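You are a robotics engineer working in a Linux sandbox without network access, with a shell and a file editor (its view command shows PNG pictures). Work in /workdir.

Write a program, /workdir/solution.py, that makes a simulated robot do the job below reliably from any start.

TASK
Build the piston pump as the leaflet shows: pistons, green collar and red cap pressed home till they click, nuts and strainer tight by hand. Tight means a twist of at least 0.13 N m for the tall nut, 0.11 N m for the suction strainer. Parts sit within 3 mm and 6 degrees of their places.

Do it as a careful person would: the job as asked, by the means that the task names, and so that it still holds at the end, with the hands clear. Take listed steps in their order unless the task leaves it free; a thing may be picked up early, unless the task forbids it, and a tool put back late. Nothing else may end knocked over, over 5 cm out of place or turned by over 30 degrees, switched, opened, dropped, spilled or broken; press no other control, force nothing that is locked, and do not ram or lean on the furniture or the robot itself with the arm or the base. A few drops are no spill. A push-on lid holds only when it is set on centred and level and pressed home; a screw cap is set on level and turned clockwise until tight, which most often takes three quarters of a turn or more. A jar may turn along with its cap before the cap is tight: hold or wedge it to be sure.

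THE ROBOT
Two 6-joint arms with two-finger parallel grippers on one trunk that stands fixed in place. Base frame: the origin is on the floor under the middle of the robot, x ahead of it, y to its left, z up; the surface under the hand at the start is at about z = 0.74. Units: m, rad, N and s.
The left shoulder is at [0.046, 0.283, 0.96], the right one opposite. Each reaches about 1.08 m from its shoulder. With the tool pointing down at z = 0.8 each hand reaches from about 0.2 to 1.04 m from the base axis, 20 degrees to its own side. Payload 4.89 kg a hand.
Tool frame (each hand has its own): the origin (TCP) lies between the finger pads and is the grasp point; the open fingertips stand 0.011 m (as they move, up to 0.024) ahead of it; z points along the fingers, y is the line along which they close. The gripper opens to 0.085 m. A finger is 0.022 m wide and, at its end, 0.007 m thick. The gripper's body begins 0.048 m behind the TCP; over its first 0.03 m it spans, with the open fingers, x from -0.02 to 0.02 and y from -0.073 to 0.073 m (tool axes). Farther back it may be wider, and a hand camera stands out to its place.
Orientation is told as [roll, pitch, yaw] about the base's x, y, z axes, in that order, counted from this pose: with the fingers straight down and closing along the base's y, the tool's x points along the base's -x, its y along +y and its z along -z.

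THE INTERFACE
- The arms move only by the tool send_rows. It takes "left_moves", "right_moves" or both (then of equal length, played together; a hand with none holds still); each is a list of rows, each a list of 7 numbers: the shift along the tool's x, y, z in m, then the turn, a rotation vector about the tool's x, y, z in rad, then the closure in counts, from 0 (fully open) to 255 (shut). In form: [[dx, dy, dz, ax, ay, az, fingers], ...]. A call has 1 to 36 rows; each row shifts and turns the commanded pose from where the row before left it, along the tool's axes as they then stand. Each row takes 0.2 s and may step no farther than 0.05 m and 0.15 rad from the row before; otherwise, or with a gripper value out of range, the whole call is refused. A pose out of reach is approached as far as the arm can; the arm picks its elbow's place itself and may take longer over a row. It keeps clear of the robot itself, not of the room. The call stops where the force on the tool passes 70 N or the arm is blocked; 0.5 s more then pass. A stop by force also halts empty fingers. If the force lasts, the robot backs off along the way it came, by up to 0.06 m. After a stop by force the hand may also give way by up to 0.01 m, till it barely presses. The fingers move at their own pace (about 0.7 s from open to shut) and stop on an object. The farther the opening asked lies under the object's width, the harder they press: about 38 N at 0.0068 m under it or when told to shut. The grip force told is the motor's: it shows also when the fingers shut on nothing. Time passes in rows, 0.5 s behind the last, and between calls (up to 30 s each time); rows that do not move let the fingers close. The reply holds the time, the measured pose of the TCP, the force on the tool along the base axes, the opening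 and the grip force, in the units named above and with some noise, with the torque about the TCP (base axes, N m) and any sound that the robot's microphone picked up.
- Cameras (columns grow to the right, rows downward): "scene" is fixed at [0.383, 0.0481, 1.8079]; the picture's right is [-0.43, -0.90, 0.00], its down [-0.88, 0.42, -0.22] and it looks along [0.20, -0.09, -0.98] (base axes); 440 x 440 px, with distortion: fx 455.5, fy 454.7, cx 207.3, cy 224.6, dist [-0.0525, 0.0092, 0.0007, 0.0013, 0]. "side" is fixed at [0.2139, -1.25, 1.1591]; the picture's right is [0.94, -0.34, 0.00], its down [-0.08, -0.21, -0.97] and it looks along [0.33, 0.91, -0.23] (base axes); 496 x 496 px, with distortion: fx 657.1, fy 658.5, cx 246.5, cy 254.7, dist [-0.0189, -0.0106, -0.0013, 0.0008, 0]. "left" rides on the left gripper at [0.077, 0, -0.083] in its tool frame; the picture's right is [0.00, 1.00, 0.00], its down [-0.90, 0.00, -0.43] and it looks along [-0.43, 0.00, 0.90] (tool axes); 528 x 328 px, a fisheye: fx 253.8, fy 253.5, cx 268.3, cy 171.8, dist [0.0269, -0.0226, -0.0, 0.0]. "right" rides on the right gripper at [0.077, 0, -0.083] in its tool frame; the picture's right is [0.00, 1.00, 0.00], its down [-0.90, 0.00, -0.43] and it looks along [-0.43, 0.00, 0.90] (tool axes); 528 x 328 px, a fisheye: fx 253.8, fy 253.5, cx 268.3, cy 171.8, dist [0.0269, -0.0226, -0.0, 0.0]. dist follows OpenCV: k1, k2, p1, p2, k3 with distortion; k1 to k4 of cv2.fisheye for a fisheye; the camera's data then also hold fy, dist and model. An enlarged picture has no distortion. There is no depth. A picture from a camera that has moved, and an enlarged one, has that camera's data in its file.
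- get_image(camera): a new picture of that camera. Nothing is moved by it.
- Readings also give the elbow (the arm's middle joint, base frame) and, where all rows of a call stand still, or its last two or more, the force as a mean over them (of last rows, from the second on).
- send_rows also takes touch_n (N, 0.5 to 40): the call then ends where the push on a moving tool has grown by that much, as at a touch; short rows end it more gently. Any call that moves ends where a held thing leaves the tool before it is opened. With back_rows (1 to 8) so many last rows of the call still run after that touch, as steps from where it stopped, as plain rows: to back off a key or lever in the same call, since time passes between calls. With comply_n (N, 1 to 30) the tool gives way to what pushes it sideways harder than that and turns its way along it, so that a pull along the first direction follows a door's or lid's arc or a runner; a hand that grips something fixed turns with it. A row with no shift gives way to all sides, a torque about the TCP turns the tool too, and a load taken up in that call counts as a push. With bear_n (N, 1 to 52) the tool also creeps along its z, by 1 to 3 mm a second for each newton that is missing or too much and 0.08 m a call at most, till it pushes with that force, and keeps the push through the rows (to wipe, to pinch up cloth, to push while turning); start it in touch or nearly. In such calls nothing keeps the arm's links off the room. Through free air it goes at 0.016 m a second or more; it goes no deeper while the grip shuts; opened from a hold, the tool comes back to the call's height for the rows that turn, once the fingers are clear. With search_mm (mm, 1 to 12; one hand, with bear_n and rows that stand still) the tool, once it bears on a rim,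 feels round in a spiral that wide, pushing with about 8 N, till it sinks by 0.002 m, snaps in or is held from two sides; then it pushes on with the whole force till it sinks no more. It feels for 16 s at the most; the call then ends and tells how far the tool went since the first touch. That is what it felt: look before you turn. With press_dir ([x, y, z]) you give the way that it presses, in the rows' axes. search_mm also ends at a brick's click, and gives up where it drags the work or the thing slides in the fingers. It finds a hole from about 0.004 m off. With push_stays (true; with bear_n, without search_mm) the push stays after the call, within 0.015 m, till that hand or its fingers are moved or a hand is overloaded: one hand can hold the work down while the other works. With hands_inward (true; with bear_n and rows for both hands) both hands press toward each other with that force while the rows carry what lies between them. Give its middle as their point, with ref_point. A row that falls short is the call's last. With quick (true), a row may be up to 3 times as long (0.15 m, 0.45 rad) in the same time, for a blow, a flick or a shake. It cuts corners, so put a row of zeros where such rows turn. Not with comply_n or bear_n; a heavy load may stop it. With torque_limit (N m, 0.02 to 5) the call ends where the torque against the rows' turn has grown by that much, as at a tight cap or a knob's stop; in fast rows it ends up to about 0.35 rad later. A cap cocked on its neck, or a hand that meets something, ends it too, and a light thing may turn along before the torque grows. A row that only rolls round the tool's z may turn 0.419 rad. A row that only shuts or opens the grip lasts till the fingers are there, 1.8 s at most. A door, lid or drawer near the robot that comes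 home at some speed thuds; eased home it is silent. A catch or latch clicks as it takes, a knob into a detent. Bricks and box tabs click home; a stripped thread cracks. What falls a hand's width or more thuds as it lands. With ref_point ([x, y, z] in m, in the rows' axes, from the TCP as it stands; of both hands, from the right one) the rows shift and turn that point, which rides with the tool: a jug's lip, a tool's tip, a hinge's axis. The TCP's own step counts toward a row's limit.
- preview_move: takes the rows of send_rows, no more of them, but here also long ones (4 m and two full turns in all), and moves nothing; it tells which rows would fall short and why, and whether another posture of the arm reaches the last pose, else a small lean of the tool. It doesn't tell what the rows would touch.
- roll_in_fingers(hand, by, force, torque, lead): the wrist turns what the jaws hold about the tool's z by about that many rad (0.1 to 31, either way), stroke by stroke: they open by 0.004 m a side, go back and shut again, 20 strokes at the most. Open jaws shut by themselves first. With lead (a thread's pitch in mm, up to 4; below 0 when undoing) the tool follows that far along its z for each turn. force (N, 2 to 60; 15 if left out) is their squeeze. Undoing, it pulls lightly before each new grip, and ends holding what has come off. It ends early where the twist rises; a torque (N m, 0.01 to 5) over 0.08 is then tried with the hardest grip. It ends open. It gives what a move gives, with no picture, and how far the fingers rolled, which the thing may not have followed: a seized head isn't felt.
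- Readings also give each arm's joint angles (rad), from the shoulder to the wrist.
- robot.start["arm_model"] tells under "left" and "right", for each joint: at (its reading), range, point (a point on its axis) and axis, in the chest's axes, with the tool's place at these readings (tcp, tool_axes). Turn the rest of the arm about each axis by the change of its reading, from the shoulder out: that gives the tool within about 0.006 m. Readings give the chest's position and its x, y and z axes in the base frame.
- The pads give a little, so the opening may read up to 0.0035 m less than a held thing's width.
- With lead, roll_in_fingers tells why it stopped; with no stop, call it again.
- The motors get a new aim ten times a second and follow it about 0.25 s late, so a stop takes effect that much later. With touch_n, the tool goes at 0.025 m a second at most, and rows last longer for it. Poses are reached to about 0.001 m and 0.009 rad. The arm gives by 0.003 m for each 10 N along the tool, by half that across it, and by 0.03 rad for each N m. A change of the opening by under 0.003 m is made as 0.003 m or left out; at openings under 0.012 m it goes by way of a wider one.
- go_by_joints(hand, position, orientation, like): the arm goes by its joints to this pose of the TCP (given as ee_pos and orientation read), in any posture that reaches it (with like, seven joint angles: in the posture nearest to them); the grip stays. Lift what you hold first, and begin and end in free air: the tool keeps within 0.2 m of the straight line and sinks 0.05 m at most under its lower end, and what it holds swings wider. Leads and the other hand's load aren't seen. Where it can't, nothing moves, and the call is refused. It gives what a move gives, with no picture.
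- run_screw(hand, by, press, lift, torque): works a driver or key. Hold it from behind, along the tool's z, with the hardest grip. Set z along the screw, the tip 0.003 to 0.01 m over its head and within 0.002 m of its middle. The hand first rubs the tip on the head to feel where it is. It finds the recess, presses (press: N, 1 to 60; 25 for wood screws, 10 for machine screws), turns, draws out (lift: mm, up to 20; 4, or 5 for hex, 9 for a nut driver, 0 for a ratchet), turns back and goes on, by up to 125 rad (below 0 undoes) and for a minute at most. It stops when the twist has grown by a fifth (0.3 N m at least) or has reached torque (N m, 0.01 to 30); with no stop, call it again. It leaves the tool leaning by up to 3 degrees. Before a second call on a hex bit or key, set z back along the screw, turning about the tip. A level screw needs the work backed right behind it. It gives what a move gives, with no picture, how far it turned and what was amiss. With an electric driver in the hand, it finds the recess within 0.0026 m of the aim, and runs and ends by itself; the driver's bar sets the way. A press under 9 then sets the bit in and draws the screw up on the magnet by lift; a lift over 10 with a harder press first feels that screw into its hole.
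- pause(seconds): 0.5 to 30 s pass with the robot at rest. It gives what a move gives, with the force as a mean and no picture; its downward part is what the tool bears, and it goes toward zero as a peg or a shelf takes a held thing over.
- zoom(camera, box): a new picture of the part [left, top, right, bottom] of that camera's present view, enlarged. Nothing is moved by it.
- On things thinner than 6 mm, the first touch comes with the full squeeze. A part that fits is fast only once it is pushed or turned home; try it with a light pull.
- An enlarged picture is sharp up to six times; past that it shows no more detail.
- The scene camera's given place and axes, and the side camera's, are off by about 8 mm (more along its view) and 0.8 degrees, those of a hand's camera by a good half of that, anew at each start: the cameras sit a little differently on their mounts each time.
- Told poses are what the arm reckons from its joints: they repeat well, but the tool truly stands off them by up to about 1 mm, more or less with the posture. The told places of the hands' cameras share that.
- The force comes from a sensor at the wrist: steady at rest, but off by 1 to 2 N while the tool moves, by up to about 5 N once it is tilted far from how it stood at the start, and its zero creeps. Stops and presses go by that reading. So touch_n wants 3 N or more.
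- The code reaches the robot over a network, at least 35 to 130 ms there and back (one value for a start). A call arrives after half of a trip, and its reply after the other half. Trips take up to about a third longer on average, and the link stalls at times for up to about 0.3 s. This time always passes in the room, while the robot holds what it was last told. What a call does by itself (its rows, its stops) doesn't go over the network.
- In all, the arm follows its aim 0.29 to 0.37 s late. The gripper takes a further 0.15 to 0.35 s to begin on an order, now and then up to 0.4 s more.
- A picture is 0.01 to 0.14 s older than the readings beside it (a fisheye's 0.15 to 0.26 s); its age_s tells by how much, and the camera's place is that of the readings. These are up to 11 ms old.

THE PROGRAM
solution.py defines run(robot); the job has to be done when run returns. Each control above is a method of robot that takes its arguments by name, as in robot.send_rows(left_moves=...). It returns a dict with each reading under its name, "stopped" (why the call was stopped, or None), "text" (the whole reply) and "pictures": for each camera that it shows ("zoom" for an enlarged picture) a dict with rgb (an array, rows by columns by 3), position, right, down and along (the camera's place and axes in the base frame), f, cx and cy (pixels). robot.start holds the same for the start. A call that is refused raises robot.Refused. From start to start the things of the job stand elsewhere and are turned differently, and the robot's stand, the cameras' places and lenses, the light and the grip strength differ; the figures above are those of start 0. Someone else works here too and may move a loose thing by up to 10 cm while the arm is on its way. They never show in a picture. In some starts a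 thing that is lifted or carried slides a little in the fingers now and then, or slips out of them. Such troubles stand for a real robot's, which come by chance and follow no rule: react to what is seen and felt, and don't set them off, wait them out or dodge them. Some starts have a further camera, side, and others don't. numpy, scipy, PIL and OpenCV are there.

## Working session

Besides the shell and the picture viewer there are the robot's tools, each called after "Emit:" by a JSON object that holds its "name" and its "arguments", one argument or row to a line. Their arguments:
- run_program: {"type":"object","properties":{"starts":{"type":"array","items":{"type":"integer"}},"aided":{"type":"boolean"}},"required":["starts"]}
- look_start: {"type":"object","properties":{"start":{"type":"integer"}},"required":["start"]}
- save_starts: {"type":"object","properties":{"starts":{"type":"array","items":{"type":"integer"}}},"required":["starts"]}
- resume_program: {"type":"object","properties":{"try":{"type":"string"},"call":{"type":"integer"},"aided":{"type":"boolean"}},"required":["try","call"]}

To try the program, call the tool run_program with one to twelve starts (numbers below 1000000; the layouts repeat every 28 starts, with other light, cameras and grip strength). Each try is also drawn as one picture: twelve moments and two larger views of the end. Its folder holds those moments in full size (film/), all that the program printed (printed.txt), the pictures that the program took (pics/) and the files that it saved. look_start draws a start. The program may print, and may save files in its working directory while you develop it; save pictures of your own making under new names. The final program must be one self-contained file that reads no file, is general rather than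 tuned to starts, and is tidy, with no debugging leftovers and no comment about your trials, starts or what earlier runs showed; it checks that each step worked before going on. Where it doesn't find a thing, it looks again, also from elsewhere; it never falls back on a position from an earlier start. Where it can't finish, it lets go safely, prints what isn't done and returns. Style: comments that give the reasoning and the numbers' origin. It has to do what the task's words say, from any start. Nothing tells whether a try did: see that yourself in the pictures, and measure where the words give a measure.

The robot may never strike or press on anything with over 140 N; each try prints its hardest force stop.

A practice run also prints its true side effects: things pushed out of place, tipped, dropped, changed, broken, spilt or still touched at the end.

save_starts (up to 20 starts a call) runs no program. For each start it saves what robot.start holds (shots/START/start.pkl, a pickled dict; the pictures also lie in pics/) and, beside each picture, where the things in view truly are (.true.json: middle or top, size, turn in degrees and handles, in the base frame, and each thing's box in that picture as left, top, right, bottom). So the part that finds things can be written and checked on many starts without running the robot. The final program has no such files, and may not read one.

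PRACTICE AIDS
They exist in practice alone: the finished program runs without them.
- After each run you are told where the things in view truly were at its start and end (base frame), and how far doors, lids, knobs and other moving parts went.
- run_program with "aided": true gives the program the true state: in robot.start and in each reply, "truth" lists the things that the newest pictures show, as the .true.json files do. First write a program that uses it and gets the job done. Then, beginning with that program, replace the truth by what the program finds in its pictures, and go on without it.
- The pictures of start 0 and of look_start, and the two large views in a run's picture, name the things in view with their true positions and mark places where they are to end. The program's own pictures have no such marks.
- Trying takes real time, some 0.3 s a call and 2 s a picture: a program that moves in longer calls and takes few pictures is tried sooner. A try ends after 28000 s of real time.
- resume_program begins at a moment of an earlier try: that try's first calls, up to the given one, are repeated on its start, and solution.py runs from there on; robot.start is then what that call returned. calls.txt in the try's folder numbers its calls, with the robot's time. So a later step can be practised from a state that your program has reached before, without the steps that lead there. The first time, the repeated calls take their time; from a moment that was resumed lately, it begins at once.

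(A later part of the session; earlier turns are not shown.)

```bash
cd /workdir && cat src/c_*.py src/d_*.py
```

```text
# --------------------------------------------------------------------------------------- vision

def camera_of(picture):
    frame = pose(np.array(picture["position"]) * 1000)
    frame[:3, :3] = Rotation.from_matrix(np.array([picture["right"], picture["down"], picture["along"]]).T).as_matrix()
    return frame


class View:
    """An enlarged (so undistorted) picture of a hand camera."""

    def __init__(self, picture, hand_pose, opening, mount_error=np.eye(4), white=np.ones(3)):
        self.rgb = picture["rgb"].astype(np.float32)
        self.smooth = cv2.GaussianBlur(self.rgb, (0, 0), 0.8)
        self.f, self.centre = picture["f"], np.array([picture["cx"], picture["cy"]])
        self.told = camera_of(picture)
        self.hand_pose, self.white = hand_pose, white
        self.fingers = [(finger_shape(opening), hand_pose)]
        self.fields = {}
        self.correct(mount_error)

    def correct(self, mount_error):
        self.camera = self.told @ mount_error
        self.eye = origin(self.camera)

    def project(self, points):
        q = (points - self.eye) @ self.camera[:3, :3]
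        return self.centre + self.f * q[..., :2] / np.maximum(q[..., 2:], 1)

    def project_edges(self, points, tangents):
        """The edges' pixels and their normals in the picture."""
        pixels = self.project(points)
        along = self.project(points + 0.1 * tangents) - pixels
        return pixels, np.c_[along[:, 1], -along[:, 0]] / np.linalg.norm(along, axis=1)[:, None]

    def holds(self, points, margin=4):
        pixels = self.project(points)
        return ((pixels > margin) & (pixels < np.array(self.rgb.shape[1::-1]) - 1 - margin)).all(axis=-1)

    def on_level(self, pixels, z):
        """The points at height z that these pixels show."""
        rays = np.append((pixels - self.centre) / self.f, np.ones_like(pixels[..., :1]), axis=-1) @ self.camera[:3, :3].T
        return self.eye + rays * (z - self.eye[2]) / rays[..., 2:]

    def pixel_size(self, point):
        return length(point - self.eye) / self.f

    def colours(self, points):
        """White-balanced colours at these points; NaN outside the picture."""
        pixels = self.project(points).astype(np.float32).reshape(-1, points.shape[-2], 2)
        found = cv2.remap(self.smooth, pixels, None, cv2.INTER_LINEAR, borderValue=(np.nan,) * 3)
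        return found.reshape(points.shape) / self.white

    def field(self, blur):
        """Edge direction at each pixel as (cos, sin) of twice its angle, of length 1 at a clear edge and
        0 in smooth shading. It depends neither on the brightness nor on which side is the brighter."""
        blur = max(round(blur * 4) / 4, 0.5)
        if blur not in self.fields:
            image = cv2.GaussianBlur(self.rgb, (0, 0), max(0.7, 0.6 * blur))
            gx, gy = (cv2.Sobel(image, cv2.CV_32F, *d, scale=1 / 8) for d in ((1, 0), (0, 1)))
            xx, yy, xy = ((a * b).sum(axis=2) for a, b in ((gx, gx), (gy, gy), (gx, gy)))
            faint = (8 / max(1.3, blur)) ** 2            # a step of some 15 grey levels counts half
            field = np.dstack([xx - yy, 2 * xy]) / (xx + yy + faint)[..., None]
            self.fields[blur] = cv2.GaussianBlur(field, (0, 0), 0.4 * blur)
        return self.fields[blur]

    def edges_near(self, points, tangents, reach):
        """For each model edge, the picture's clearest edge within reach pixels across it: its pixel, the
        normal, and a weight that is 0 where there is none."""
        pixels, normals = self.project_edges(points, tangents)
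        steps = span(reach + 1, 0.5)
        across = pixels[:, None] + normals[:, None] * steps[:, None]
        along = normals[:, None, ::-1] * [-1, 1]
        profile = sum(cv2.remap(self.smooth, (across + k * along).astype(np.float32), None, cv2.INTER_CUBIC,
                                borderMode=cv2.BORDER_REPLICATE) for k in (-1, 0, 1)) / 3
        slope = np.linalg.norm(profile[:, 2:] - profile[:, :-2], axis=2)
        before, peak, after, steps = slope[:, :-2], slope[:, 1:-1], slope[:, 2:], steps[2:-2]
        merit = np.where((peak >= before) & (peak > after), np.sqrt(peak) * np.exp(-(steps / reach) ** 2), 0)
        best = np.arange(len(points)), merit.argmax(axis=1)
        a, b, c = before[best], peak[best], after[best]
        offset = steps[best[1]] + np.clip(0.25 * (a - c) / np.minimum(a - 2 * b + c, -1e-6), -0.25, 0.25)
        return pixels + normals * offset[:, None], normals, (merit[best] > 0) * np.clip((b - 3) / 12, 0, 1)


def scan(view, shape, frames, shifts, step, others=(), most=120):
    """Tries the shape at each of the frames, moved by each of the shifts (step apart). Returns for each
    frame the best (score, pose), best first; the score is 1 if the picture shows every edge."""
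    field = view.field(step / view.pixel_size(origin(frames[0])))
    results = []
    for frame in frames:
        points, tangents = shape.seen(frame, view, others)
        if len(points) < 12:
            continue
        some = np.linspace(0, len(points) - 1, min(most, len(points))).astype(int)
        points = apply(frame, points[some])
        _, n = view.project_edges(points, tangents[some] @ frame[:3, :3].T)
        wanted = np.c_[n[:, 0] ** 2 - n[:, 1] ** 2, 2 * n[:, 0] * n[:, 1]].astype(np.float32).ravel()
        base = ((points - view.eye) @ view.camera[:3, :3]).astype(np.float32)
        moves = (shifts @ view.camera[:3, :3]).astype(np.float32)
        scores = []
        for first in range(0, len(moves), 4000):
            x, y, z = (moves[first:first + 4000, k, None] + base[:, k] for k in range(3))
            found = cv2.remap(field, x / z * np.float32(view.f) + np.float32(view.centre[0]),
                              y / z * np.float32(view.f) + np.float32(view.centre[1]), cv2.INTER_LINEAR)
            scores.append(found.reshape(len(x), -1) @ wanted / len(points))
        scores = np.concatenate(scores)
        results.append((float(scores.max()), shifted(frame, shifts[scores.argmax()])))
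    return sorted(results, key=lambda result: -result[0])


def agreement(view, shape, frame, others=()):
    """The score of scan for this one pose."""
    results = scan(view, shape, [frame], np.zeros((1, 3)), 1.5 * view.pixel_size(origin(frame)), others)
    return results[0][0] if results else 0.


def adjust(views, shape, place, leeway, reaches, others=()):
    """Least squares on the edges. place(x, view) gives the shape's pose for the unknowns x (and may
    correct the view); leeway is how far each unknown is expected from 0, in its own unit. Returns x and
    the share of the model's edges that the pictures show within a pixel."""
    leeway = np.maximum(leeway, 1e-5)
    x = np.zeros(len(leeway))
    for reach in reaches:
        matches = []
        for view in views:
            frame = place(x, view)
            points, tangents = shape.seen(frame, view, others)
            if len(points):
                matches.append((view, points, *view.edges_near(apply(frame, points), tangents @ frame[:3, :3].T, reach)))
        if not matches:
            return x, 0.

        def misfit(trial):
            return np.concatenate([((view.project(apply(place(trial, view), points)) - pixels) * normals).sum(axis=1)
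                                   for view, points, pixels, normals, _ in matches])
        clear = np.concatenate([match[4] for match in matches])
        error = misfit(x)
        slopes = np.array([misfit(x + 1e-3 * unit) - error for unit in np.diag(leeway)]).T / 1e-3
        step = np.zeros(len(x))
        for _ in range(6):
            weight = clear / (1 + ((error + slopes @ step) / (0.35 * reach)) ** 2) ** 2
            # Neighbouring edge points err together, so that about 25 of them count as one measurement.
            normal = slopes.T @ (slopes * weight[:, None]) + 25 * np.eye(len(x))
            step = -np.linalg.solve(normal, slopes.T @ (weight * error) + 25 * x / leeway)
        x = x + step * leeway
    return x, float(np.mean((np.abs(misfit(x)) < 1) & (clear > 0.15)))


def refine(view, shape, frame, leeway, axes=np.eye(4), pivot=(0, 0, 0), others=()):
    """Fits one thing in one view. leeway is for shifts along and turns about the given axes; the turns
    are about the pivot, a point of the thing. Returns the share of edges found, and the pose."""
    about = axes.copy()
    about[:3, 3] = apply(frame, pivot)
    rest = inverse(about) @ frame
    start = float(np.clip(0.7 / view.pixel_size(origin(frame)), 2, 5))
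    x, share = adjust([view], shape, lambda x, _: about @ nudge(x) @ rest, leeway,
                      (start, start, (start + 2) / 2, 2, 2, 2), others)
    return share, about @ nudge(x) @ rest


# ------------------------------------------------------------------------------- finding things

# Hues as (log red/green, log green/blue), with the housing's deck taken as white.
HUES = {"grey": (0, 0), "red": (1.4, 0.05), "orange": (0.55, 0.57), "brass": (0.15, 0.5), "green": (-0.85, 0.6),
        "mat": (-0.45, 0.12), "blue": (-0.45, -0.45)}
COLOURS = np.array([*HUES, "dark"])
LIKELY, SURE = 0.58, 0.8             # of a fit's quality: true ones reach 0.7 to 0.98, chance ones about 0.5


def colour_names(colours):
    logs = np.log(np.nan_to_num(colours) + 0.04)
    hues = logs[..., :2] - logs[..., 1:]
    nearest = np.argmin([((hues - hue) ** 2).sum(axis=-1) for hue in HUES.values()], axis=0)
    return COLOURS[np.where((nearest == 0) & (colours[..., 1] < 0.5), -1, nearest)]


class Thing:
    def __init__(self, kind, frame, quality=1.):
        self.kind, self.frame, self.quality = kind, frame, quality

    @property
    def middle(self):
        return apply(self.frame, self.kind.middle)

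    def overlaps(self, other):
        return length((self.middle - other.middle)[:2]) < 0.75 * (self.kind.radius + other.kind.radius)


def painted(view, kind, frame):
    """The share of the part's telling points that have their colour."""
    if tilt_of(frame) > 60 * DEG:
        # Lying, it shows its side, on which highlights and the mirrored mat leave about half the colour.
        body = apply(frame, kind.middle) + grid(0.8 * kind.radius, 0.2 * kind.radius)
        return 2 * float(np.mean(colour_names(view.colours(body)) == kind.paint[-1][1]))
    return min(float(np.mean(colour_names(view.colours(apply(frame, points))) == colour)) for points, colour in kind.paint)


def best_fit(view, kind, results, leeway, axes=np.eye(4), others=(), paint=0.5):
    """Refines the results of a scan, and returns the best as a Thing; None if none looks like the part."""
    found = []
    for score, frame in results:
        if score > 0.25 and painted(view, kind, frame) >= 0.6 * paint:
            share, frame = refine(view, kind.shape, frame, leeway, axes, kind.middle, others)
            if painted(view, kind, frame) >= paint:
                found.append(Thing(kind, frame, (share + agreement(view, kind.shape, frame, others)) / 2))
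    return max(found, key=lambda thing: thing.quality, default=None)


def locate(view, kind, spot, reach, others=()):
    """The best match for a part that rests within reach of a spot on a level surface, or None."""
    step = max(1., 1.5 * view.pixel_size(spot), kind.radius / 30)
    shifts, found = grid(reach, step), []
    for rest, period in kind.rests:
        rest = shifted(rest, -apply(rest, kind.middle) * [1, 1, 0])
        arm = np.linalg.norm(apply(rest, kind.shape.points)[:, :2], axis=1).max()
        turns = np.arange(0, period, np.clip(2.2 * step / arm, 4 * DEG, 20 * DEG)) if period else [0]
        leeway = [2, 2, 0.3, 0, 0, 0.2 * (period > 0)]
        if 0 < tilt_of(rest) < 60 * DEG:         # it leans on something, at no set angle
            leeway = [2, 2, 1, 0.15, 0.15, 0.3]
        results = scan(view, kind.shape, [pose(spot, turn) @ rest for turn in turns], shifts, step, others)
        found.append(best_fit(view, kind, results[:5], leeway, others=others))
    whole = [thing for thing in found if thing and view.holds(apply(thing.frame, kind.shape.points), 0).mean() > 0.9]
    return max(whole, key=lambda thing: thing.quality, default=None)


def locate_held(view, kind, held):
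    """The best match for a part between the fingers. It may have slid along the pads or swung between
    them, and their middle is up to 2 mm off the told one."""
    hand = view.hand_pose
    frames = [hand @ pose(pitch=pitch) @ held for pitch in span(9 * DEG, 3 * DEG)]
    shifts = np.vstack([grid(7, 0.7, ((1, 0, 0), (0, 0, 1))) + (0, y, 0) for y in span(2.1, 0.7)]) @ hand[:3, :3].T
    return best_fit(view, kind, scan(view, kind.shape, frames, shifts, 0.7)[:3], [2, 1, 2, 0.01, 0.1, 0.02], hand, paint=0)


def blobs(view, mask, level):
    """The patches of a mask that lie wholly in the picture: (mask, middle pixel, half size in mm, area)."""
    mask = cv2.morphologyEx(mask.astype(np.uint8), cv2.MORPH_OPEN, np.ones((2, 2)))
    count, labels, stats, _ = cv2.connectedComponentsWithStats(cv2.morphologyEx(mask, cv2.MORPH_CLOSE, np.ones((3, 3))))
    for label, (left, top, width, height, area) in enumerate(stats[1:], 1):
        centre = np.array([left + (width - 1) / 2, top + (height - 1) / 2])
        scale = view.pixel_size(view.on_level(centre, level))
        if area * scale ** 2 > 40 and min(left, top, mask.shape[1] - left - width, mask.shape[0] - top - height) > 0:
            yield labels == label, centre, max(width, height) * scale / 2, area * scale ** 2


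def things_in(view, housing, kinds):
    """The loose parts in a picture, and points on top of whatever else stands on the bench."""
    names = colour_names(view.smooth / view.white)
    blue, bench = names == "blue", housing[2, 3]
    mask = (~blue & (names != "mat")).astype(np.uint8)
    outline = apply(housing, np.vstack([np.c_[rectangle(-92, 92, -92, 92), np.full(4, 4)], loop(72, DECK, 24)]))
    cv2.fillConvexPoly(mask, cv2.convexHull(view.project(outline).round().astype(np.int32)), 0)
    found = []
    for blob, centre, size, area in blobs(view, mask, bench):
        around = cv2.dilate(blob.astype(np.uint8), np.ones((9, 9))).astype(bool) & ~blob
        level = bench + TRAY_TOP * (blue[around].mean() > 0.6)
        for kind in sorted(set(kinds) - {RACK}, key=lambda kind: abs(size - kind.radius)):
            amount = area * np.mean(names[blob] == kind.paint[0][1])
            if 0.6 * kind.radius < size < 110 and amount > 0.4 * kind.radius ** 2:
                spot = view.on_level(centre, level + 0.6 * kind.height) - UP * 0.6 * kind.height
                found.append(locate(view, kind, spot, max(size - kind.radius, 0) + 7))
                if found[-1] and found[-1].quality > SURE and size < 1.4 * kind.radius:
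                    break                        # this part is all there is to the patch
    if RACK in kinds:
        for _, centre, size, area in blobs(view, blue, bench):
            if 50 < size < 100 and area < 12000:                  # the tray covers twice that
                found.append(locate(view, RACK, view.on_level(centre, bench + 15) - UP * 15, 20))
    # Any wide patch is the leaflet or lies off the bench. The leaflet leans back, so its foot counts most.
    wide = cv2.morphologyEx(mask, cv2.MORPH_OPEN, np.ones((25, 25)))
    clutter = []
    for patch, level, top in ((cv2.erode(blue.astype(np.uint8), np.ones((3, 3))), TRAY_TOP, TRAY_TOP), (wide, 0, 45)):
        rows, columns = np.nonzero(patch[::4, ::4])
        clutter.append(view.on_level(4. * np.c_[columns, rows], bench + level) + UP * (top - level))
    return [thing for thing in found if thing and thing.quality > LIKELY], np.vstack(clutter)


def distinct(things):
    """Of things that claim the same place, the one that fits best."""
    kept = []
    for thing in sorted(things, key=lambda thing: -thing.quality):
        if not any(thing.overlaps(other) for other in kept):
            kept.append(thing)
    return kept


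def find_housing(view, bench):
    """Its rim first, then its turn. None if it is not in the picture."""
    rim = Shape(4.).circle(70.5, DECK).circle(22, DECK).circle(11.15, SEAT - 0.7).drum([(71, 15), (71, DECK - 1)], bore=21, outline=False)
    middle = view.on_level(np.array(view.rgb.shape[1::-1]) / 2, bench)
    score, frame = scan(view, rim, [pose(middle)], grid(300, 2.5), 2.5)[0]
    turned = scan(view, HOUSING, [frame @ pose(yaw=yaw) for yaw in span(np.pi, 4 * DEG)], grid(6, 2), 2, most=300)
    return turned[0][1] if score > 0.5 and turned[0][0] > 0.35 else None


def calibrate(views, housing):
    """The error of a camera's mount and the housing's pose, such that all views of it agree; with the
    share of its edges that they then show."""
    def place(x, view):
        view.correct(nudge(x[:6]))
        return shifted(housing, x[6:9]) @ pose(yaw=x[9])

    def misfit(x):
        return np.concatenate([(view.project(apply(place(x * leeway, view), marks)) - pixels).ravel()
                               for view, pixels in zip(views, seen)] + [3 * x])
    marks, seen, leeway = HOUSING.points[::10], [], np.array([5, 5, 8, 0.01, 0.01, 0.01, 20, 20, 20, 0.05])
    for view in views:                           # each view by itself gives a first answer
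        frames = [shifted(housing, UP * dz) @ pose(yaw=yaw) for dz in span(15, 3) for yaw in span(3 * DEG, 1.5 * DEG)]
        frame = scan(view, HOUSING, frames, grid(24, 1.5), 1.5, most=250)[0][1]
        seen.append(view.project(apply(refine(view, HOUSING, frame, [3, 3, 3, 0.02, 0.02, 0.02])[1], marks)))
    first = least_squares(misfit, np.zeros(10), loss="soft_l1").x * leeway
    x, share = adjust(views, HOUSING, lambda x, view: place(first + x, view), leeway, (3, 2, 2, 2))
    return nudge((first + x)[:6]), place(first + x, views[0]), share
```

```bash
cd /workdir && cat src/e_*.py src/f_*.py src/g_*.py
```

```text
# ------------------------------------------------------------------------------------ the hands
# A hand's axes: origin at the TCP, z up the fingers, y along their closing, the camera behind (at -x).

class Trouble(Exception):
    """A step did not work; it may on another attempt."""


class Hand:
    FLIP = np.array([-1, 1, -1])                 # from the hand's axes to the tool's
    CAMERA = (-77, 0, 83)
    # The arm, from robot.start["arm_model"]: upper arm and forearm together, then the wrist's offsets.
    ARM, ASIDE, OUTWARD, WRIST = 817., 134., 100., 242.

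    def __init__(self, robot, side):
        self.robot, self.side, self.sign = robot, side, 1 if side == "left" else -1
        self.offset, self.sounds = np.zeros(3), ""
        # The told places of TCP and camera disagree by a fixed shift of about 1 mm. Everything is found
        # with the camera, so the TCP's readings are brought into line with it.
        picture = self.read(robot.start)["pictures"][side]
        self.offset = origin(camera_of(picture)) - apply(self.pose, self.CAMERA)
        self.read(robot.start)
        self.aim, self.closure = self.pose, 0    # what the robot was last told; its rows count from there
        self.arrivals = 0                        # how many free moves have confirmed that aim
        chest = np.array(robot.start["chest position"])
        self.base = (chest + robot.start["arm_model"][side]["point"][0]) * 1000
        self.lens = inverse(self.pose) @ camera_of(picture)
        self.fisheye = picture["f"], np.array([picture["cx"], picture["cy"]]), np.array(picture["rgb"].shape[1::-1])
        # The calibration: the camera's true place, the colour of grey, the housing as this arm reckons.
        self.mount_error, self.white, self.housing = np.eye(4), np.ones(3), None

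    def read(self, reply):
        roll, pitch, yaw = reply[self.side + "_orientation"]
        self.pose = pose(np.array(reply[self.side + "_ee_pos"]) * 1000 + self.offset, yaw, pitch, roll)
        self.opening = reply[self.side + "_grip_width"] * 1000
        self.force = np.array(reply[self.side + "_wrist_force"])
        self.text = reply["text"]
        self.sounds += reply.get("heard") or ""
        return reply

    def spare_reach(self, frame):
        wrist = apply(frame, UP * self.WRIST) - self.base
        out = np.sqrt(max(length(wrist[:2]) ** 2 - self.ASIDE ** 2, 0)) - self.OUTWARD
        return self.ARM - np.hypot(out, wrist[2])

    def within_reach(self, frame, spare=15):
        """The pose, drawn towards the arm's base as far as need be."""
        inward = (self.base - origin(frame)) * [1, 1, 0]
        while self.spare_reach(frame) < spare:
            frame = shifted(frame, inward * 5 / length(inward))
        return frame

    def twist(self, frame):
        """The last joint's angle at this pose; it has 175 degrees each way."""
        dx, dy = (origin(frame) - self.base)[:2]
        return wrap(yaw_of(frame) - np.arctan2(dy, dx) - self.sign * np.arcsin(self.ASIDE / np.hypot(dx, dy)))

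    def rows_to(self, goal, step, eased):
        """Rows from the aim to the goal, turning the way round that the wrist allows."""
        start, end = (np.r_[origin(frame), Rotation.from_matrix(frame[:3, :3]).as_euler("xyz")[::-1]]
                      for frame in (self.aim, goal))
        change = end - start
        change[3] += 2 * np.pi * round((self.twist(goal) - self.twist(self.aim) - change[3]) / (2 * np.pi))
        count = max(length(change[:3]) / step, np.abs(change[3:]).sum() / 0.145, 0.5)
        shares = np.linspace(0, 1, int(np.ceil(count * (1.5 if eased else 1))) + 1)
        if eased:                                # starts and ends gently, at 1.5 times the mean speed midway
            shares = shares ** 2 * (3 - 2 * shares)
        frames = [pose(now[:3], *now[3:]) for now in start + shares[:, None] * change]
        self.aim = goal
        return [self.row(inverse(a) @ b) for a, b in zip(frames, frames[1:])]

    def row(self, move=np.eye(4)):
        turn = Rotation.from_matrix(move[:3, :3]).as_rotvec()
        return [*map(float, np.r_[self.FLIP * origin(move) / 1000, self.FLIP * turn]), self.closure]

    def send(self, rows, **options):
        """Plays the rows; returns why they were stopped, or None."""
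        for first in range(0, len(rows), 36):
            reply = self.read(self.robot.send_rows(**{self.side + "_moves": rows[first:first + 36]}, **options))
            if reply["stopped"]:
                self.aim, self.arrivals = self.pose, 0
                return reply["stopped"]
        return None

    def move(self, *goals, step=45.):
        """Through free air."""
        stopped = self.send([row for goal in goals for row in self.rows_to(goal, step, eased=True)])
        miss = inverse(self.aim) @ self.pose
        if stopped or length(origin(miss)) > 10:
            self.aim, self.arrivals = self.pose, 0
            raise Trouble(f"the {self.side} arm did not get where it was sent: {stopped or 'out of reach'}")
        # After a contact the robot's aim is not known exactly. The arm arrives within 1 mm of it, by
        # chance on either side, so the mean of the arrivals since then tells it.
        self.arrivals = min(self.arrivals + 1, 5)
        self.aim = self.aim @ nudge(np.r_[origin(miss), Rotation.from_matrix(miss[:3, :3]).as_rotvec()] / self.arrivals)

    def settle(self, goal):
        """Moves there, and asks once more if it stays off by more than the joints' steps explain."""
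        for _ in range(3):
            self.move(goal)
            if length(origin(self.pose) - origin(goal)) < 0.9:
                return
            self.arrivals = min(self.arrivals, 1)

    def feel(self, goal, touch=5., step=1.5):
        """Goes slowly till the goal or a touch; returns how far it stayed short."""
        way = origin(goal) - origin(self.aim)
        self.send(self.rows_to(goal, step, eased=False), touch_n=touch)
        return float((origin(goal) - origin(self.pose)) @ way / max(length(way), 1e-6))

    def push(self, way, force, travel):
        """Pushes on what lies within travel mm; the arm gives by up to half a millimetre a newton."""
        self.feel(shifted(self.aim, way * (travel + force / 2)), touch=force)

    def grope(self, way):
        """Feels round in a spiral for the hole beside which the held part has come down."""
        along = self.FLIP * (self.aim[:3, :3].T @ way)
        self.send([self.row()] * 8, bear_n=9, search_mm=3.5, press_dir=[float(v) for v in along])

    def roll(self, by, torque):
        """Screws down what lies between the fingers, and ends with them open."""
        self.read(self.robot.roll_in_fingers(hand=self.side, by=by, torque=torque, lead=1.5))
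        self.aim, self.arrivals = self.pose, 0

    def open_to(self, opening):
        closure = int(np.clip(round((85 - opening) / 0.3333), 0, 255))       # 255 counts span the 85 mm
        if closure != self.closure:
            self.closure = closure
            self.send([self.row()])

    def view(self, box):
        self.read(self.robot.pause(seconds=0.5))                  # a picture is up to 0.26 s old
        picture = self.robot.zoom(camera=self.side, box=[int(round(v)) for v in box])["pictures"]["zoom"]
        return View(picture, self.pose, self.opening, self.mount_error, self.white)

    def look(self, point, size):
        """An enlarged picture that spans size mm about the point."""
        f, centre, pixels = self.fisheye
        x, y, z = apply(inverse(self.pose @ self.lens @ self.mount_error), point)
        middle = centre + f * np.arctan2(np.hypot(x, y), z) * np.array([x, y]) / max(np.hypot(x, y), 1e-6)
        half = np.clip(f * np.arctan(size / 2 / length([x, y, z])), 44, 150)       # 44: six times enlarged
        middle = np.clip(middle, half, pixels - half)
        return self.view([*(middle - half), *(middle + half)])

    def facing(self, point, distance, yaw, slant=25.5 * DEG):
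        """The pose in which the camera looks at the point, so much off the vertical."""
        frame = pose(yaw=yaw, pitch=25.5 * DEG - slant)
        return self.within_reach(shifted(frame, point - apply(frame @ self.lens, UP * distance)))

# ------------------------------------------------------------------------------------- the plan

class Grip:
    """A way to hold a part: across this width, the fingertips so low over its foot, the hand so turned."""

    def __init__(self, width, low, turn, at=(0, 0), lean=0., axes=np.eye(4)):
        self.width, self.low = width, low
        self.frame = axes @ pose((at[0], at[1], low), turn, lean) @ pose(UP * tip_depth(width))


ALL_ROUND = span(np.pi, 15 * DEG)[1:]
GRIPS = {
    MAIN_BEARING: [Grip(42, 5, turn) for turn in ALL_ROUND],
    # Across its width the fingers keep 6 mm outward of its middle, to pass the stud at 192 degrees.
    ELEMENT: [Grip(30, 12, turn, (6, 0)) for turn in (0, np.pi)] + [Grip(31.8, 12, turn) for turn in (90 * DEG, -90 * DEG)],
    # By head and spring, the pads 3 mm short of the spring's end. The hand leans back to pass the studs,
    # and may lean aside to pass a tall neighbour of the rack.
    PISTON: [Grip(14, -5, 0, (-2, 0), -14 * DEG, pose(pitch=-90 * DEG) @ pose(roll=roll)) for roll in span(12 * DEG, 12 * DEG)],
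    CAMSHAFT: [Grip(14, 46, turn) for turn in ALL_ROUND],
    CAM_BEARING: [Grip(38, 8, turn) for turn in ALL_ROUND],
    COLLAR: [Grip(33, 2.8, turn) for turn in ALL_ROUND],
    TUBE: [Grip(15, 11, turn) for turn in ALL_ROUND],
    # The ring is too wide for the hand: one finger goes into its hole, midway between two stud holes.
    RING: [Grip(41.3, 2.5, angle + side * 90 * DEG, polar(45.3, angle))
           for angle in (np.array([[0], [126], [246]]) + span(20, 20)).ravel() * DEG for side in (-1, 1)],
    NUT: [Grip(17, 4, turn) for turn in ALL_ROUND[3::4]],
    CAP: [Grip(20, 4, turn) for turn in ALL_ROUND],
    STRAINER: [Grip(33.4, 21, turn) for turn in ALL_ROUND],
}


class Step:
    """A part and its place on the housing, and how it gets there.
    entry: it first meets its guide so far before that place.
    yaw: the hand's there, for a part that may sit turned any way.
    drop: it is let go so far before its place, where the fingers have no room to go on.
    force: the fingertips then push it home with this, opened by straddle and bearing top over its foot.
    click: whether that makes a sound.
    torque: it is screwed on instead, to this twist."""

    def __init__(self, kind, place, entry, yaw=None, drop=0., force=0., straddle=0., top=None, click=False, torque=0.):
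        self.kind, self.place, self.entry, self.yaw, self.drop = kind, place, entry, yaw, drop
        self.force, self.straddle, self.top, self.click, self.torque = force, straddle, top or kind.height, click, torque
        self.way = place[:3, 2] * (1 if kind is PISTON else -1)


def leaflet():
    elements = [pose(yaw=angle) @ pose((DOWEL_CIRCLE - DOWELS_AT, 0, DECK)) for angle in ELEMENT_ANGLES]
    shaft = pose((0, 0, SEAT + 12 - 22), -90 * DEG)               # its flange rests on the main bearing
    ring = pose((0, 0, DECK + 26 + 14))                           # it rests on the tubes' shoulders
    return [Step(MAIN_BEARING, pose((0, 0, SEAT)), DECK - SEAT, 0, drop=3.7, straddle=22),
            *[Step(ELEMENT, element, 16) for element in elements],
            *[Step(PISTON, element @ pose(BORE - [12, 0, 0], pitch=90 * DEG), 14, force=25, click=True) for element in elements],
            Step(CAMSHAFT, shaft, 22),
            Step(CAM_BEARING, shaft @ pose((THROW, 0, 24)), 14, 0, drop=8.5, straddle=27),
            Step(COLLAR, shaft @ pose((0, 0, 38)), 26, 0, drop=2, force=30, straddle=18, click=True),
            *[Step(TUBE, element @ pose(PORT - 8 * UP), 8, 0, force=20) for element in elements],
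            Step(RING, ring, STUD_TOP - ring[2, 3], force=30, straddle=62, top=12),
            *[Step(NUT, ring @ pose(polar(STUD_CIRCLE, angle, 12)), 13, 0, torque=0.2) for angle in STUD_ANGLES],
            Step(CAP, ring @ pose((*OUTLET[:2], 16.6)), 12.5, 0, force=25, click=True),
            Step(STRAINER, ring @ pose((*NIPPLE[:2], 12)), 9, 0, torque=0.17)]

# ------------------------------------------------------------------------- moving about the bench

class Bench:
    """The two hands, and what they know of the things around the housing."""
    # Where to look for parts, from the housing: a first round covers the mat, the rest overlap it.
    SPOTS = ([(x, y) for y in (-430, -170, 80, 300) for x in (-110, 100)]
             + [(0, y) for y in (400, 190, -50, -300, -500)] + [(230, y) for y in (-420, -150, 100, 350)])

    def __init__(self, robot):
        self.hands = [Hand(robot, "left"), Hand(robot, "right")]
        self.housing = pose((600, 0, 740))       # until it is found; the task gives the bench's height
        self.loose, self.clutter, self.fitted = [], np.zeros((0, 3)), []

    # ---- what is in the way

    def obstacles(self, without=None):
        """Points on top of everything that stands on the bench."""
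        sides = np.vstack([Shape(6.).polygon(rectangle(-a, a, -a, a), z).points for a, z in ((91, 7.3), (80, 16))])
        points = [self.clutter, apply(self.housing, np.vstack([sides, loop(71, DECK, 60), loop(60, STUD_TOP, 24)]))]
        for thing in self.loose + [Thing(step.kind, self.housing @ step.place) for step in self.fitted]:
            if thing is not without:
                points.append(apply(thing.frame, thing.kind.shape.points))
        return np.vstack(points)

    def clearance(self, frame, opening, obstacles):
        """How far the fingers, at this pose and opening, keep from the obstacles. Their section was
        measured: 22 by 8 mm for the last 18 mm, widening from there to the knuckles."""
        x, y, z = apply(inverse(frame), obstacles).T
        rise = z + tip_depth(opening)
        beside = np.abs(x) - np.interp(rise, [18, 36, 38], [11, 13.5, 19.5])
        beyond = np.abs(y) - opening / 2 - np.interp(rise, [18, 48, 75], [8, 31, 42])
        return float(np.max([beside, beyond, -rise], axis=0).min())

    def travel(self, hand, goal, hang=25., spread=75.):
        """Up, across and down, no higher than what stands on the way asks for. The hand and its load hang
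        so far under the TCP and spread so far around it."""
        here, there = origin(hand.aim), origin(goal)
        route = [here, there]
        for end in (here, there):                # a corner beside the leaflet is left and entered along x
            x, y = (end - origin(self.housing))[:2]
            if x > 60 and abs(y) > 280 and abs(here[1] - there[1]) > 100:
                route.insert(1, end - (x - 60, 0, 0))
        route[1:-1] = sorted(route[1:-1], key=lambda point: abs(point[1] - here[1]))
        passed = np.vstack([np.linspace(a, b, 30) for a, b in zip(route, route[1:])])[:, :2]
        tops = self.obstacles()
        near = np.linalg.norm(tops[:, None, :2] - passed, axis=2).min(axis=1) < spread
        height = max(tops[near, 2].max(initial=self.housing[2, 3]) + hang + 12, min(here[2], there[2]))
        legs = []
        for point, turned in [(here, hand.aim), *[(point, hand.aim) for point in route[1:-1]], (there, goal)]:
            leg = turned.copy()
            leg[:3, 3] = point[0], point[1], max(point[2], height)
            legs.append(hand.within_reach(leg, 3))
        legs = [hand.aim, *legs, goal]
        hand.move(*[b for a, b in zip(legs, legs[1:]) if not np.allclose(a, b, atol=0.01)] or [goal])

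    def use(self, hand):
        """Sends the other hand out of the way, high up on its own side."""
        for other in self.hands:
            rest = pose((400, other.sign * 550, 1050))
            if other is not hand and length(origin(other.aim) - origin(rest)) > 20:
                self.travel(other, rest)

    # ---- looking

    def calibrate(self):
        """Finds the housing, and has each hand look at it from five sides."""
        right, found = self.hands[1], None
        self.use(right)
        for x, y in ((560, -100), (560, 150), (560, -350), (400, -100)):
            right.move(right.within_reach(pose((x, y, 1110))))
            found = find_housing(right.view((148, 0, 388, 240)), self.housing[2, 3])
            if found is not None:
                break
        else:
            raise Trouble("the housing was not found")
        self.housing = found
        for hand in self.hands[::-1]:
            self.use(hand)
            middle, views = apply(self.housing, UP * DECK), []
            for yaw, slant, distance in ((0, 25.5, 240), (0, 0, 240), (75, 25.5, 220), (0, 35, 320), (-75, 25.5, 220)):
                self.travel(hand, hand.facing(middle, distance, yaw * DEG, slant * DEG))
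                views.append(hand.look(middle, 190))
            hand.mount_error, hand.housing, share = calibrate(views, self.housing)
            if share < 0.6:
                raise Trouble(f"the {hand.side} camera could not be calibrated")
            deck = apply(hand.housing, np.vstack([loop(radius, DECK, 20) for radius in (30, 38, 45)]))
            hand.white = np.nanmedian(np.vstack([view.colours(deck) for view in views]), axis=0)
            self.housing = hand.housing

    def survey(self, spot, kinds):
        """Looks at 0.36 m of the bench about a spot and notes what is there."""
        point = origin(self.housing) + (*spot, 0)
        # The hand stays upright, 0.32 m over the bench, and never goes farther ahead than the housing's rim.
        frame = pose(point + (min(-8, 60 - spot[0]), 0, 320))
        hand = max(self.hands, key=lambda hand: hand.spare_reach(frame) + 300 * (hand.sign * spot[1] > 0))
        self.use(hand)
        self.travel(hand, hand.within_reach(frame))
        hand.open_to(85)
        things, clutter = things_in(hand.look(point, 360), hand.housing, kinds)
        self.loose = distinct(self.loose + things)
        self.clutter = np.vstack([self.clutter, clutter])
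        for thing in self.loose:
            if thing.kind is RING:
                self.clutter = self.clutter[np.linalg.norm((self.clutter - thing.middle)[:, :2], axis=1) > 85]

    def oversee(self, hand):
        """Brings the camera over the pump. The housing stands loose and may have crept under a push."""
        middle = apply(hand.housing, UP * DECK)
        self.travel(hand, hand.facing(middle, 240, 0))
        hand.open_to(85)
        share, found = refine(hand.look(middle, 190), HOUSING, hand.housing, [2, 2, 0, 0, 0, 0.02], others=self.built(hand))
        if share > 0.5:
            change = inverse(hand.housing) @ found
            for each in self.hands:
                each.housing = each.housing @ change
            self.housing = hand.housing

    def built(self, hand):
        return [(step.kind.shape, hand.housing @ step.place) for step in self.fitted]

    def missing(self):
        held = [thing.kind for thing in self.loose + self.fitted]
        return [kind for kind in [*ON_THE_BENCH, RACK] if held.count(kind) < kind.count]

    def take_stock(self):
        for spot in self.SPOTS[7::-1]:
            self.survey(spot, [*ON_THE_BENCH, RACK])
        for spot in self.SPOTS[8:]:
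            if self.missing():
                self.survey(spot, self.missing())
```

```bash
cd /workdir && cat src/h_*.py wrap.py build.py lg.sh
```

```text
# ------------------------------------------------------------------------------------ the assembly

class Job(Bench):
    GAP = 5.                                     # between a pad and the part, before the fingers close

    # ---- picking up

    def placing(self, hand, step, held):
        """The hand's pose that puts the part, held as it is, in its place."""
        place = hand.housing @ step.place
        if step.yaw is not None:
            place = pose(origin(place), yaw_of(hand.housing) + step.yaw + yaw_of(held))
        return place @ inverse(held)

    def choose(self, thing, step, hands):
        """The hand and grip with room for the fingers and the least strain on reach and wrist."""
        obstacles, options = self.obstacles(without=thing), []
        for hand in hands:
            for grip in GRIPS[thing.kind]:
                pick = thing.frame @ grip.frame
                ends = [shifted(pick, UP * 50), shifted(self.placing(hand, step, inverse(grip.frame)), UP * (step.entry + 30))]
                spare = min(hand.spare_reach(frame) for frame in ends)
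                twists = [abs(hand.twist(frame)) for frame in ends]
                if spare > 5 and max(twists) < 165 * DEG:
                    room = self.clearance(pick, grip.width + 2 * self.GAP, obstacles)
                    options.append((min(room, 8) + min(spare, 100) / 50 - 0.5 * sum(twists) - 0.7 * abs(yaw_of(pick)), hand, grip))
        return max(options, key=lambda option: option[0], default=(0, None, None))[1:]

    def inspect(self, hand, thing, pick):
        """Looks at a part from over it, and corrects its pose."""
        kind = thing.kind
        over = pose((*thing.middle[:2], thing.middle[2] + kind.height / 2 + 50 + 1.5 * max(kind.radius, 20)), yaw_of(pick))
        self.travel(hand, hand.within_reach(over, 8))
        hand.open_to(85)
        view = hand.look(thing.middle, max(85, 2.7 * kind.radius))
        foot = thing.middle[2] - kind.height / 2 - self.housing[2, 3]
        level = hand.housing[2, 3] + TRAY_TOP * (foot > TRAY_TOP / 2)
        found = locate(view, kind, np.r_[thing.middle[:2], level], 10)
        if not found or found.quality < LIKELY:
            self.loose.remove(thing)
            raise Trouble(f"the {kind.name} is no longer where it was")
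        thing.frame = found.frame

    def grasp(self, hand, thing, pick, width, rise):
        """Lowers the open fingers round a part from so high over its grip, and closes them."""
        hand.open_to(width + 2 * self.GAP)
        hand.settle(shifted(pick, UP * (rise + 6)))
        if thing.kind is not PISTON:
            view = hand.look(thing.middle, max(85, 2.7 * thing.kind.radius))
            found = best_fit(view, thing.kind, scan(view, thing.kind.shape, [thing.frame], grid(3, 0.7), 0.7), [1, 1, .3, 0, 0, .03], paint=0)
            if not found or found.quality < 0.45:
                self.loose.remove(thing)
                hand.move(shifted(hand.aim, UP * 40))
                raise Trouble(f"the {thing.kind.name} is no longer where it was")
        if hand.feel(pick, step=3) > 1.5:
            raise Trouble(f"the fingers met something on their way to the {thing.kind.name}")
        hand.open_to(0)
        self.loose = [other for other in self.loose if other is not thing]
        self.check_hold(hand, thing.kind, width)
        held = inverse(hand.pose) @ thing.frame
        return shifted(held, (0, -apply(held, origin(inverse(thing.frame) @ pick))[1], 0))     # the pads centre it

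    def check_hold(self, hand, kind, width):
        if not -4.5 < hand.opening - width < 2.5:                 # the pads give by up to 3.5 mm
            raise Trouble(f"the {kind.name} is not in the fingers")

    def fetch(self, step):
        kind = step.kind
        if kind is PISTON:
            return self.draw_piston(step)
        things = sorted([thing for thing in self.loose if thing.kind is kind], key=lambda thing: -thing.quality)
        thing = things[0]
        self.last = thing.middle
        hand, grip = self.choose(thing, step, self.hands)
        self.use(hand)
        self.inspect(hand, thing, thing.frame @ grip.frame)
        hand, grip = self.choose(thing, step, [hand])
        held = self.grasp(hand, thing, thing.frame @ grip.frame, grip.width, kind.height - grip.low)
        return hand, grip, held

    def draw_piston(self, step):
        rack = [thing for thing in self.loose if thing.kind is RACK][0]
        count = sum(done.kind is PISTON for done in self.fitted)
        obstacles = self.obstacles(without=rack)
        thing = Thing(PISTON, rack.frame @ RACK_SLOTS[count])
        grip = max(GRIPS[PISTON], key=lambda grip: min(8, self.clearance(thing.frame @ grip.frame, 22, obstacles)) - tilt_of(thing.frame @ grip.frame))
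        held = inverse(GRIPS[PISTON][1].frame)
        hand = max(self.hands, key=lambda hand: min(hand.spare_reach(shifted(thing.frame @ grip.frame, UP * 60)),
                                                    hand.spare_reach(shifted(self.placing(hand, step, held), UP * 70))))
        self.use(hand)
        self.travel(hand, hand.facing(rack.middle, 215, yaw_of(rack.frame), 30 * DEG))
        hand.open_to(85)
        view = hand.look(rack.middle, 165)
        rack.frame = best_fit(view, RACK, scan(view, RACK.shape, [shifted(rack.frame, UP * (hand.housing[2, 3] - rack.frame[2, 3]))], grid(8, 1), 1), [2, 2, .3, 0, 0, .03], paint=0).frame
        thing.frame = rack.frame @ RACK_SLOTS[count]
        pick = thing.frame @ grip.frame
        self.travel(hand, shifted(pick, UP * 30))
        held = self.grasp(hand, thing, pick, 14, 12)
        hand.feel(shifted(hand.aim, -17 * thing.frame[:3, 2]), touch=10, step=3)
        return hand, grip, held

    # ---- putting in

    def measure(self, hand, kind, held):
        """The part's pose in the fingers, in which it may have slid or swung."""
        view = hand.look(apply(hand.pose @ held, kind.middle), max(2.6 * kind.radius, 1.4 * kind.height, 50) + 12)
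        found = locate_held(view, kind, held)
        if not found or found.quality < LIKELY or kind is PISTON:
            return held
        return inverse(hand.pose) @ found.frame

    def insert(self, hand, step, grip, held):
        """Carries the part to its guide and slides it in. Returns how far it stayed short of its place."""
        way = hand.housing[:3, :3] @ step.way
        clear = UP * 25 - way * (step.entry + 3) if step.kind is PISTON else UP * (max(step.entry, 40 * (step.kind is CAM_BEARING)) + 8)
        self.travel(hand, shifted(self.placing(hand, step, held), clear), max(-origin(held)[2], 32), 75 + step.kind.radius)
        self.check_hold(hand, step.kind, grip.width)
        goal = self.placing(hand, step, self.measure(hand, step.kind, held))
        hand.settle(shifted(goal, -way * (step.entry + 3)))
        end = shifted(goal, -way * step.drop)
        if hand.feel(end, touch=7) + step.drop > step.entry - 2.5 and not step.torque:
            hand.grope(way)
        return (origin(goal) - origin(hand.pose)) @ way

    def release(self, hand, grip, rise):
        hand.open_to(grip.width + 7)
        hand.move(shifted(hand.aim, UP * rise))

    def tamp(self, hand, step, proud):
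        """Pushes a part home with the fingertips: friction alone bears less than a click takes."""
        place, way = hand.housing @ step.place, hand.housing[:3, :3] @ step.way
        if step.kind is PISTON:                  # with the side of the shut fingers, leaning clear of the studs
            touch = place @ pose(pitch=-90 * DEG) @ pose((-11, 0, -5), 0, -5 * DEG) @ pose(UP * tip_depth(0))
            before = shifted(touch, -way * (proud + 4))
            hand.move(shifted(before, UP * 18))
            hand.open_to(0)
            if hand.feel(before, step=3) > 3:
                raise Trouble("the fingers found no room behind the piston")
        else:
            before = pose(apply(place, UP * (step.top + tip_depth(step.straddle) + proud + 4)), yaw_of(hand.aim) * (step.kind is not RING))
            hand.move(before)
            hand.open_to(step.straddle)
        hand.push(way, step.force or 12, proud + 4 + 3)
        hand.move(before)

    def screw(self, hand, step):
        for _ in range(4):
            hand.roll(31, step.torque)
            if "twist" in hand.text or "tight" in hand.text:
                break

    def verify(self, hand, step):
        self.oversee(hand)
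        kind, place, way = step.kind, hand.housing @ step.place, hand.housing[:3, :3] @ step.way
        view = hand.look(apply(place, kind.middle), max(70, 2.7 * kind.radius))
        others = [(HOUSING, hand.housing), *self.built(hand)]
        turns = np.arange(0, kind.period, 6 * DEG) if step.yaw is not None and kind.period else [0]
        shifts = np.vstack([grid(1, 0.5) - way * proud for proud in range(-2, 14)])
        results = scan(view, kind.shape, [place @ pose(yaw=turn) for turn in turns], shifts, 0.6, others)
        return best_fit(view, kind, results[:2], [0.3, 0.3, 2, 0.02, 0.02, 0.05], others=others, paint=0)

    def fit(self, step):
        hand, grip, held = self.fetch(step)
        hand.sounds = ""
        proud = self.insert(hand, step, grip, held)
        if step.torque:
            self.screw(hand, step)
        self.release(hand, grip, 18 if step.kind is PISTON else step.kind.height - grip.low + 5)
        if step.force:
            self.tamp(hand, step, max(proud, 0))
        self.verify(hand, step)

    def build(self):
        for step in leaflet()[len(self.fitted):]:
            for attempt in range(3):
                try:
                    self.fit(step)
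                    break
                except Trouble as trouble:
                    print(trouble)
                    if attempt == 2 or "no longer" not in str(trouble):
                        raise
                    self.survey((self.last - origin(self.housing))[:2], ON_THE_BENCH)
            self.fitted.append(step)


def run(robot):
    job = Job(robot)
    job.calibrate()
    job.take_stock()
    job.build()

# ======================================================================= development wrapper
import os,pickle,time,traceback,base64,zlib
np.set_printoptions(suppress=True,linewidth=170,precision=2)
_LOG=open('log.txt','w'); _N=[0]; _T0=time.time()
def log(*a):
    _LOG.write(' '.join(str(x) for x in a)+'\n'); _LOG.flush()
_print=print
def print(*a):
    log('PRINT',*a); _print(*a)
def six(f): 
    return np.r_[origin(f),Rotation.from_matrix(f[:3,:3]).as_euler('xyz')[::-1]/DEG]
KINDS={k.name:k for k in globals().values() if isinstance(k,Kind)}
class _Proxy:
    def __init__(s,r): s.r=r; s.start=pickle.loads(zlib.decompress(base64.b64decode(STUB))) if STUB else r.start; s.Refused=r.Refused; s.job=None
    def __getattr__(s,name):
        def call(**k):
            _N[0]+=1
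            r=getattr(s.r,name)(**k)
            side=k.get('hand') or ('left' if 'left_moves' in k else 'right' if 'right_moves' in k else None)
            a={q:(len(v) if q.endswith('moves') else np.round(v,2) if q in('press_dir','ref_point') else v) for q,v in k.items()}
            if name=='send_rows': a['c']=k[side+'_moves'][-1][6]
            line=f'{_N[0]} {name.replace("send_rows","")} '+' '.join(f'{q.replace("_moves","")}={v}' for q,v in a.items())
            if side and side+'_ee_pos' in r:
                h=[h for h in s.job.hands if h.side==side][0]; o=r[side+'_orientation']
                p=pose(np.array(r[side+'_ee_pos'])*1e3+h.offset,o[2],o[1],o[0]); H=h.housing if h.housing is not None else np.eye(4)
                line+=f" | t{r['time_s']:.0f} at{np.round(six(inverse(H)@p),1)} err{np.round(origin(p)-origin(h.aim),1)} F{np.round(r[side+'_wrist_force'],1)} Tq{np.round(r[side+'_wrist_torque'],2)} w{r[side+'_grip_width']*1e3:.1f} f{r[side+'_finger_force']}"
            txt=[l for l in r.get('text','').split('\n') if l.strip() and not l.startswith(('time_s','left_','right_','chest')) and 'joints allow' not in l]
            if name not in('zoom',): line+=' || '+' / '.join(txt)
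            extra=[q for q in r if q not in s.start and q!='truth' and 'joints allow' not in q and 'mean force' not in q]
            if extra: line+=f' EXTRA {[(q,r[q]) for q in extra]}'
            log(line); return r
        return call
os.makedirs('fits',exist_ok=True)
_view=Hand.view; _VIEWS=[]
def _v(s,box):
    v=_view(s,box); v.n=_N[0]; v.side=s.side; v.im=None
    pic=dict(rgb=v.rgb.astype(np.uint8),f=v.f,cx=v.centre[0],cy=v.centre[1],position=origin(v.told)/1e3,right=v.told[:3,0],down=v.told[:3,1],along=v.told[:3,2])
    pickle.dump(dict(pic=pic,hand=s.pose,opening=s.opening,mount=s.mount_error,white=s.white,housing=s.housing,side=s.side,fitted=len(_JOB[0].fitted)),open(f'fits/{v.n:04d}.pkl','wb'))
    cv2.imwrite(f'fits/{v.n:04d}.jpg',pic['rgb'][...,::-1])
    return v
Hand.view=_v
_best=best_fit
def best_fit(view,kind,results,leeway,axes=np.eye(4),others=(),paint=.5):
    t=_best(view,kind,results,leeway,axes,others,paint)
    if view.pixel_size(origin(results[0][1]) if results else view.eye)<.45 and results:
        H=[h for h in _JOB[0].hands if h.side==view.side][0].housing
        f=t.frame if t else results[0][1]
        log(f'   fit@{view.n} {kind.name} scan {results[0][0]:.2f}',f'q {t.quality:.2f}' if t else f'NONE paint {painted(view,kind,f):.2f}','in housing',np.round(six(inverse(H)@f),1),'in hand',np.round(six(inverse(view.hand_pose)@f),1))
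        if view.im is None or (t and t.quality>view.im):
            view.im=t.quality if t else 0
            im=view.rgb.astype(np.uint8)[...,::-1].copy(); P,_=kind.shape.seen(f,view,others)
            for u in view.project(apply(f,P)): cv2.circle(im,(int(u[0]*16),int(u[1]*16)),14,(0,0,255) if t else (255,0,255),-1,cv2.LINE_AA,4)
            cv2.imwrite(f'fits/{view.n:04d}.jpg',im)
            pickle.dump((kind.name,f),open(f'fits/{view.n:04d}.fit','wb'))
    return t
def _save(j):
    st=dict(n=_N[0],housing=j.housing,clutter=j.clutter.astype(np.float32),loose=[(t.kind.name,t.frame,t.quality) for t in j.loose],fitted=len(j.fitted),
            hands=[{k:v for k,v in h.__dict__.items() if k not in('robot','text')} for h in j.hands],
            rest={k:v for k,v in j.__dict__.items() if k not in('hands','housing','clutter','loose','fitted','robot')})
    pickle.dump(st,open(f'state{len(j.fitted):02d}.pkl','wb')); log(f'==== checkpoint {len(j.fitted)} call {_N[0]} real {time.time()-_T0:.0f}s')
class _Stop(BaseException): pass
class _Fitted(list):
    def append(s,x):
        list.append(s,x); _save(_JOB[0])
        if len(s)>=STOP: raise _Stop()
_JOB=[None]; _init=Job.__init__; _cal=Job.calibrate; _stock=Job.take_stock
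def _i(j,robot):
    _init(j,robot); robot.job=j; _JOB[0]=j; j.fitted=_Fitted()
    if STATE:
        st=pickle.loads(zlib.decompress(base64.b64decode(STATE))); _N[0]=st["n"]; log(f"==== checkpoint {st[chr(102)+chr(105)+chr(116)+chr(116)+chr(101)+chr(100)]} resumed")
        j.housing,j.clutter=st['housing'],st['clutter'].astype(float); j.loose=[Thing(KINDS[n],f,q) for n,f,q in st['loose']]
        j.fitted=_Fitted(leaflet()[:st['fitted']]); j.__dict__.update(st['rest'])
        for h,d in zip(j.hands,st["hands"]): h.__dict__.update(d)
def _c(j):
    if not STATE:
        _cal(j)
        for h in j.hands: log('cal',h.side,six(h.mount_error),six(h.housing),h.white)
def _s(j):
    if not STATE:
        _stock(j); log('stock',[(t.kind.name,round(t.quality,2),np.round(t.middle-origin(j.housing)),round(tilt_of(t.frame)/DEG)) for t in j.loose]); _save(j)
        if STOP==0: raise _Stop()
Job.__init__=_i; Job.calibrate=_c; Job.take_stock=_s
_run=run
def run(robot):
    try: _run(_Proxy(robot))
    except _Stop: pass
    except Exception: log(traceback.format_exc()); _print(traceback.format_exc()[-500:])
    _print('fitted',len(_JOB[0].fitted),'calls',_N[0],'real',round(time.time()-_T0))
_over=Bench.oversee
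def _o(j,hand):
    h0=hand.housing; _over(j,hand); log('   housing moved',six(inverse(h0)@hand.housing)[[0,1,3]] if hand.housing is not h0 else 'NOT FOUND')
Bench.oversee=_o
#!/usr/bin/env python3
"""build.py final | build.py STOP [run_dir checkpoint] [+extra.py]"""
import sys,glob,pickle,base64,zlib
src=''.join(open(f).read() for f in sorted(glob.glob('/workdir/src/[a-z]_*.py')))
args=[a for a in sys.argv[1:] if not a.startswith('+')]; extra=''.join(open(a[1:]).read() for a in sys.argv[1:] if a.startswith('+'))
if args[0]!='final':
    state=None
    if len(args)>1:
        raw=open(f'/workdir/runs/{args[1]}/state{int(args[2]):02d}.pkl','rb').read()
        st=pickle.loads(raw)
        if 'offset' not in st['hands'][0]:
            import numpy as np
            for h in st['hands']:
                D=[d for d in (pickle.load(open(f,'rb')) for f in glob.glob(f'/workdir/runs/{args[1]}/fits/*.pkl')) if d['side']==h['side']]
                h['offset']=np.mean([np.array(d['pic']['position'])*1e3-(d['hand']@[-77,0,83,1])[:3] for d in D],0)
                for k in('pose','aim'): h[k]=h[k].copy(); h[k][:3,3]+=h['offset']
                h['lens'][:3,3]=(-77,0,83)
            raw=pickle.dumps(st)
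        state=base64.b64encode(zlib.compress(raw)).decode()
        print('resume',args[1],'call',pickle.loads(raw)['n'])
    stub=pickle.load(open('/workdir/shots/0/start.pkl','rb')); stub['pictures']={k:{**v,'rgb':v['rgb']*0} for k,v in stub['pictures'].items() if k in('left','right')}
    src+=f'\nSTUB={base64.b64encode(zlib.compress(pickle.dumps(stub))).decode() if state else None!r}\n'
    src+=f'\nSTOP={int(args[0])}\nSTATE={state!r}\n'+open('/workdir/wrap.py').read()+extra
compile(src,'solution.py','exec'); open('/workdir/solution.py','w').write(src)
#!/bin/bash
# lg.sh run from to  (checkpoints)
sed -n "/checkpoint $2 /,/checkpoint $3 /p" /workdir/runs/$1/log.txt | grep -v -E "^[0-9]+ (pause|zoom)" | sed -E -e 's/(left|right) joints allow[^]]*\]//' -e "s/EXTRA \[\(.(left|right)(_mean| joints).*//" -e 's/send_rows //' -e 's/the force on the tool changed by as much as was asked; the commanded pose now lies on the row.s line, as far along as the tool got/TOUCH/' -e 's/; the commanded pose is now the measured one//' -e 's/ \((left|right) hand\)//' -e 's/ +/ /g' -e 's/\[ /[/g' -e 's/ \]/]/g' -e 's/\|\| *$//' | cut -c1-${W:-260}
```

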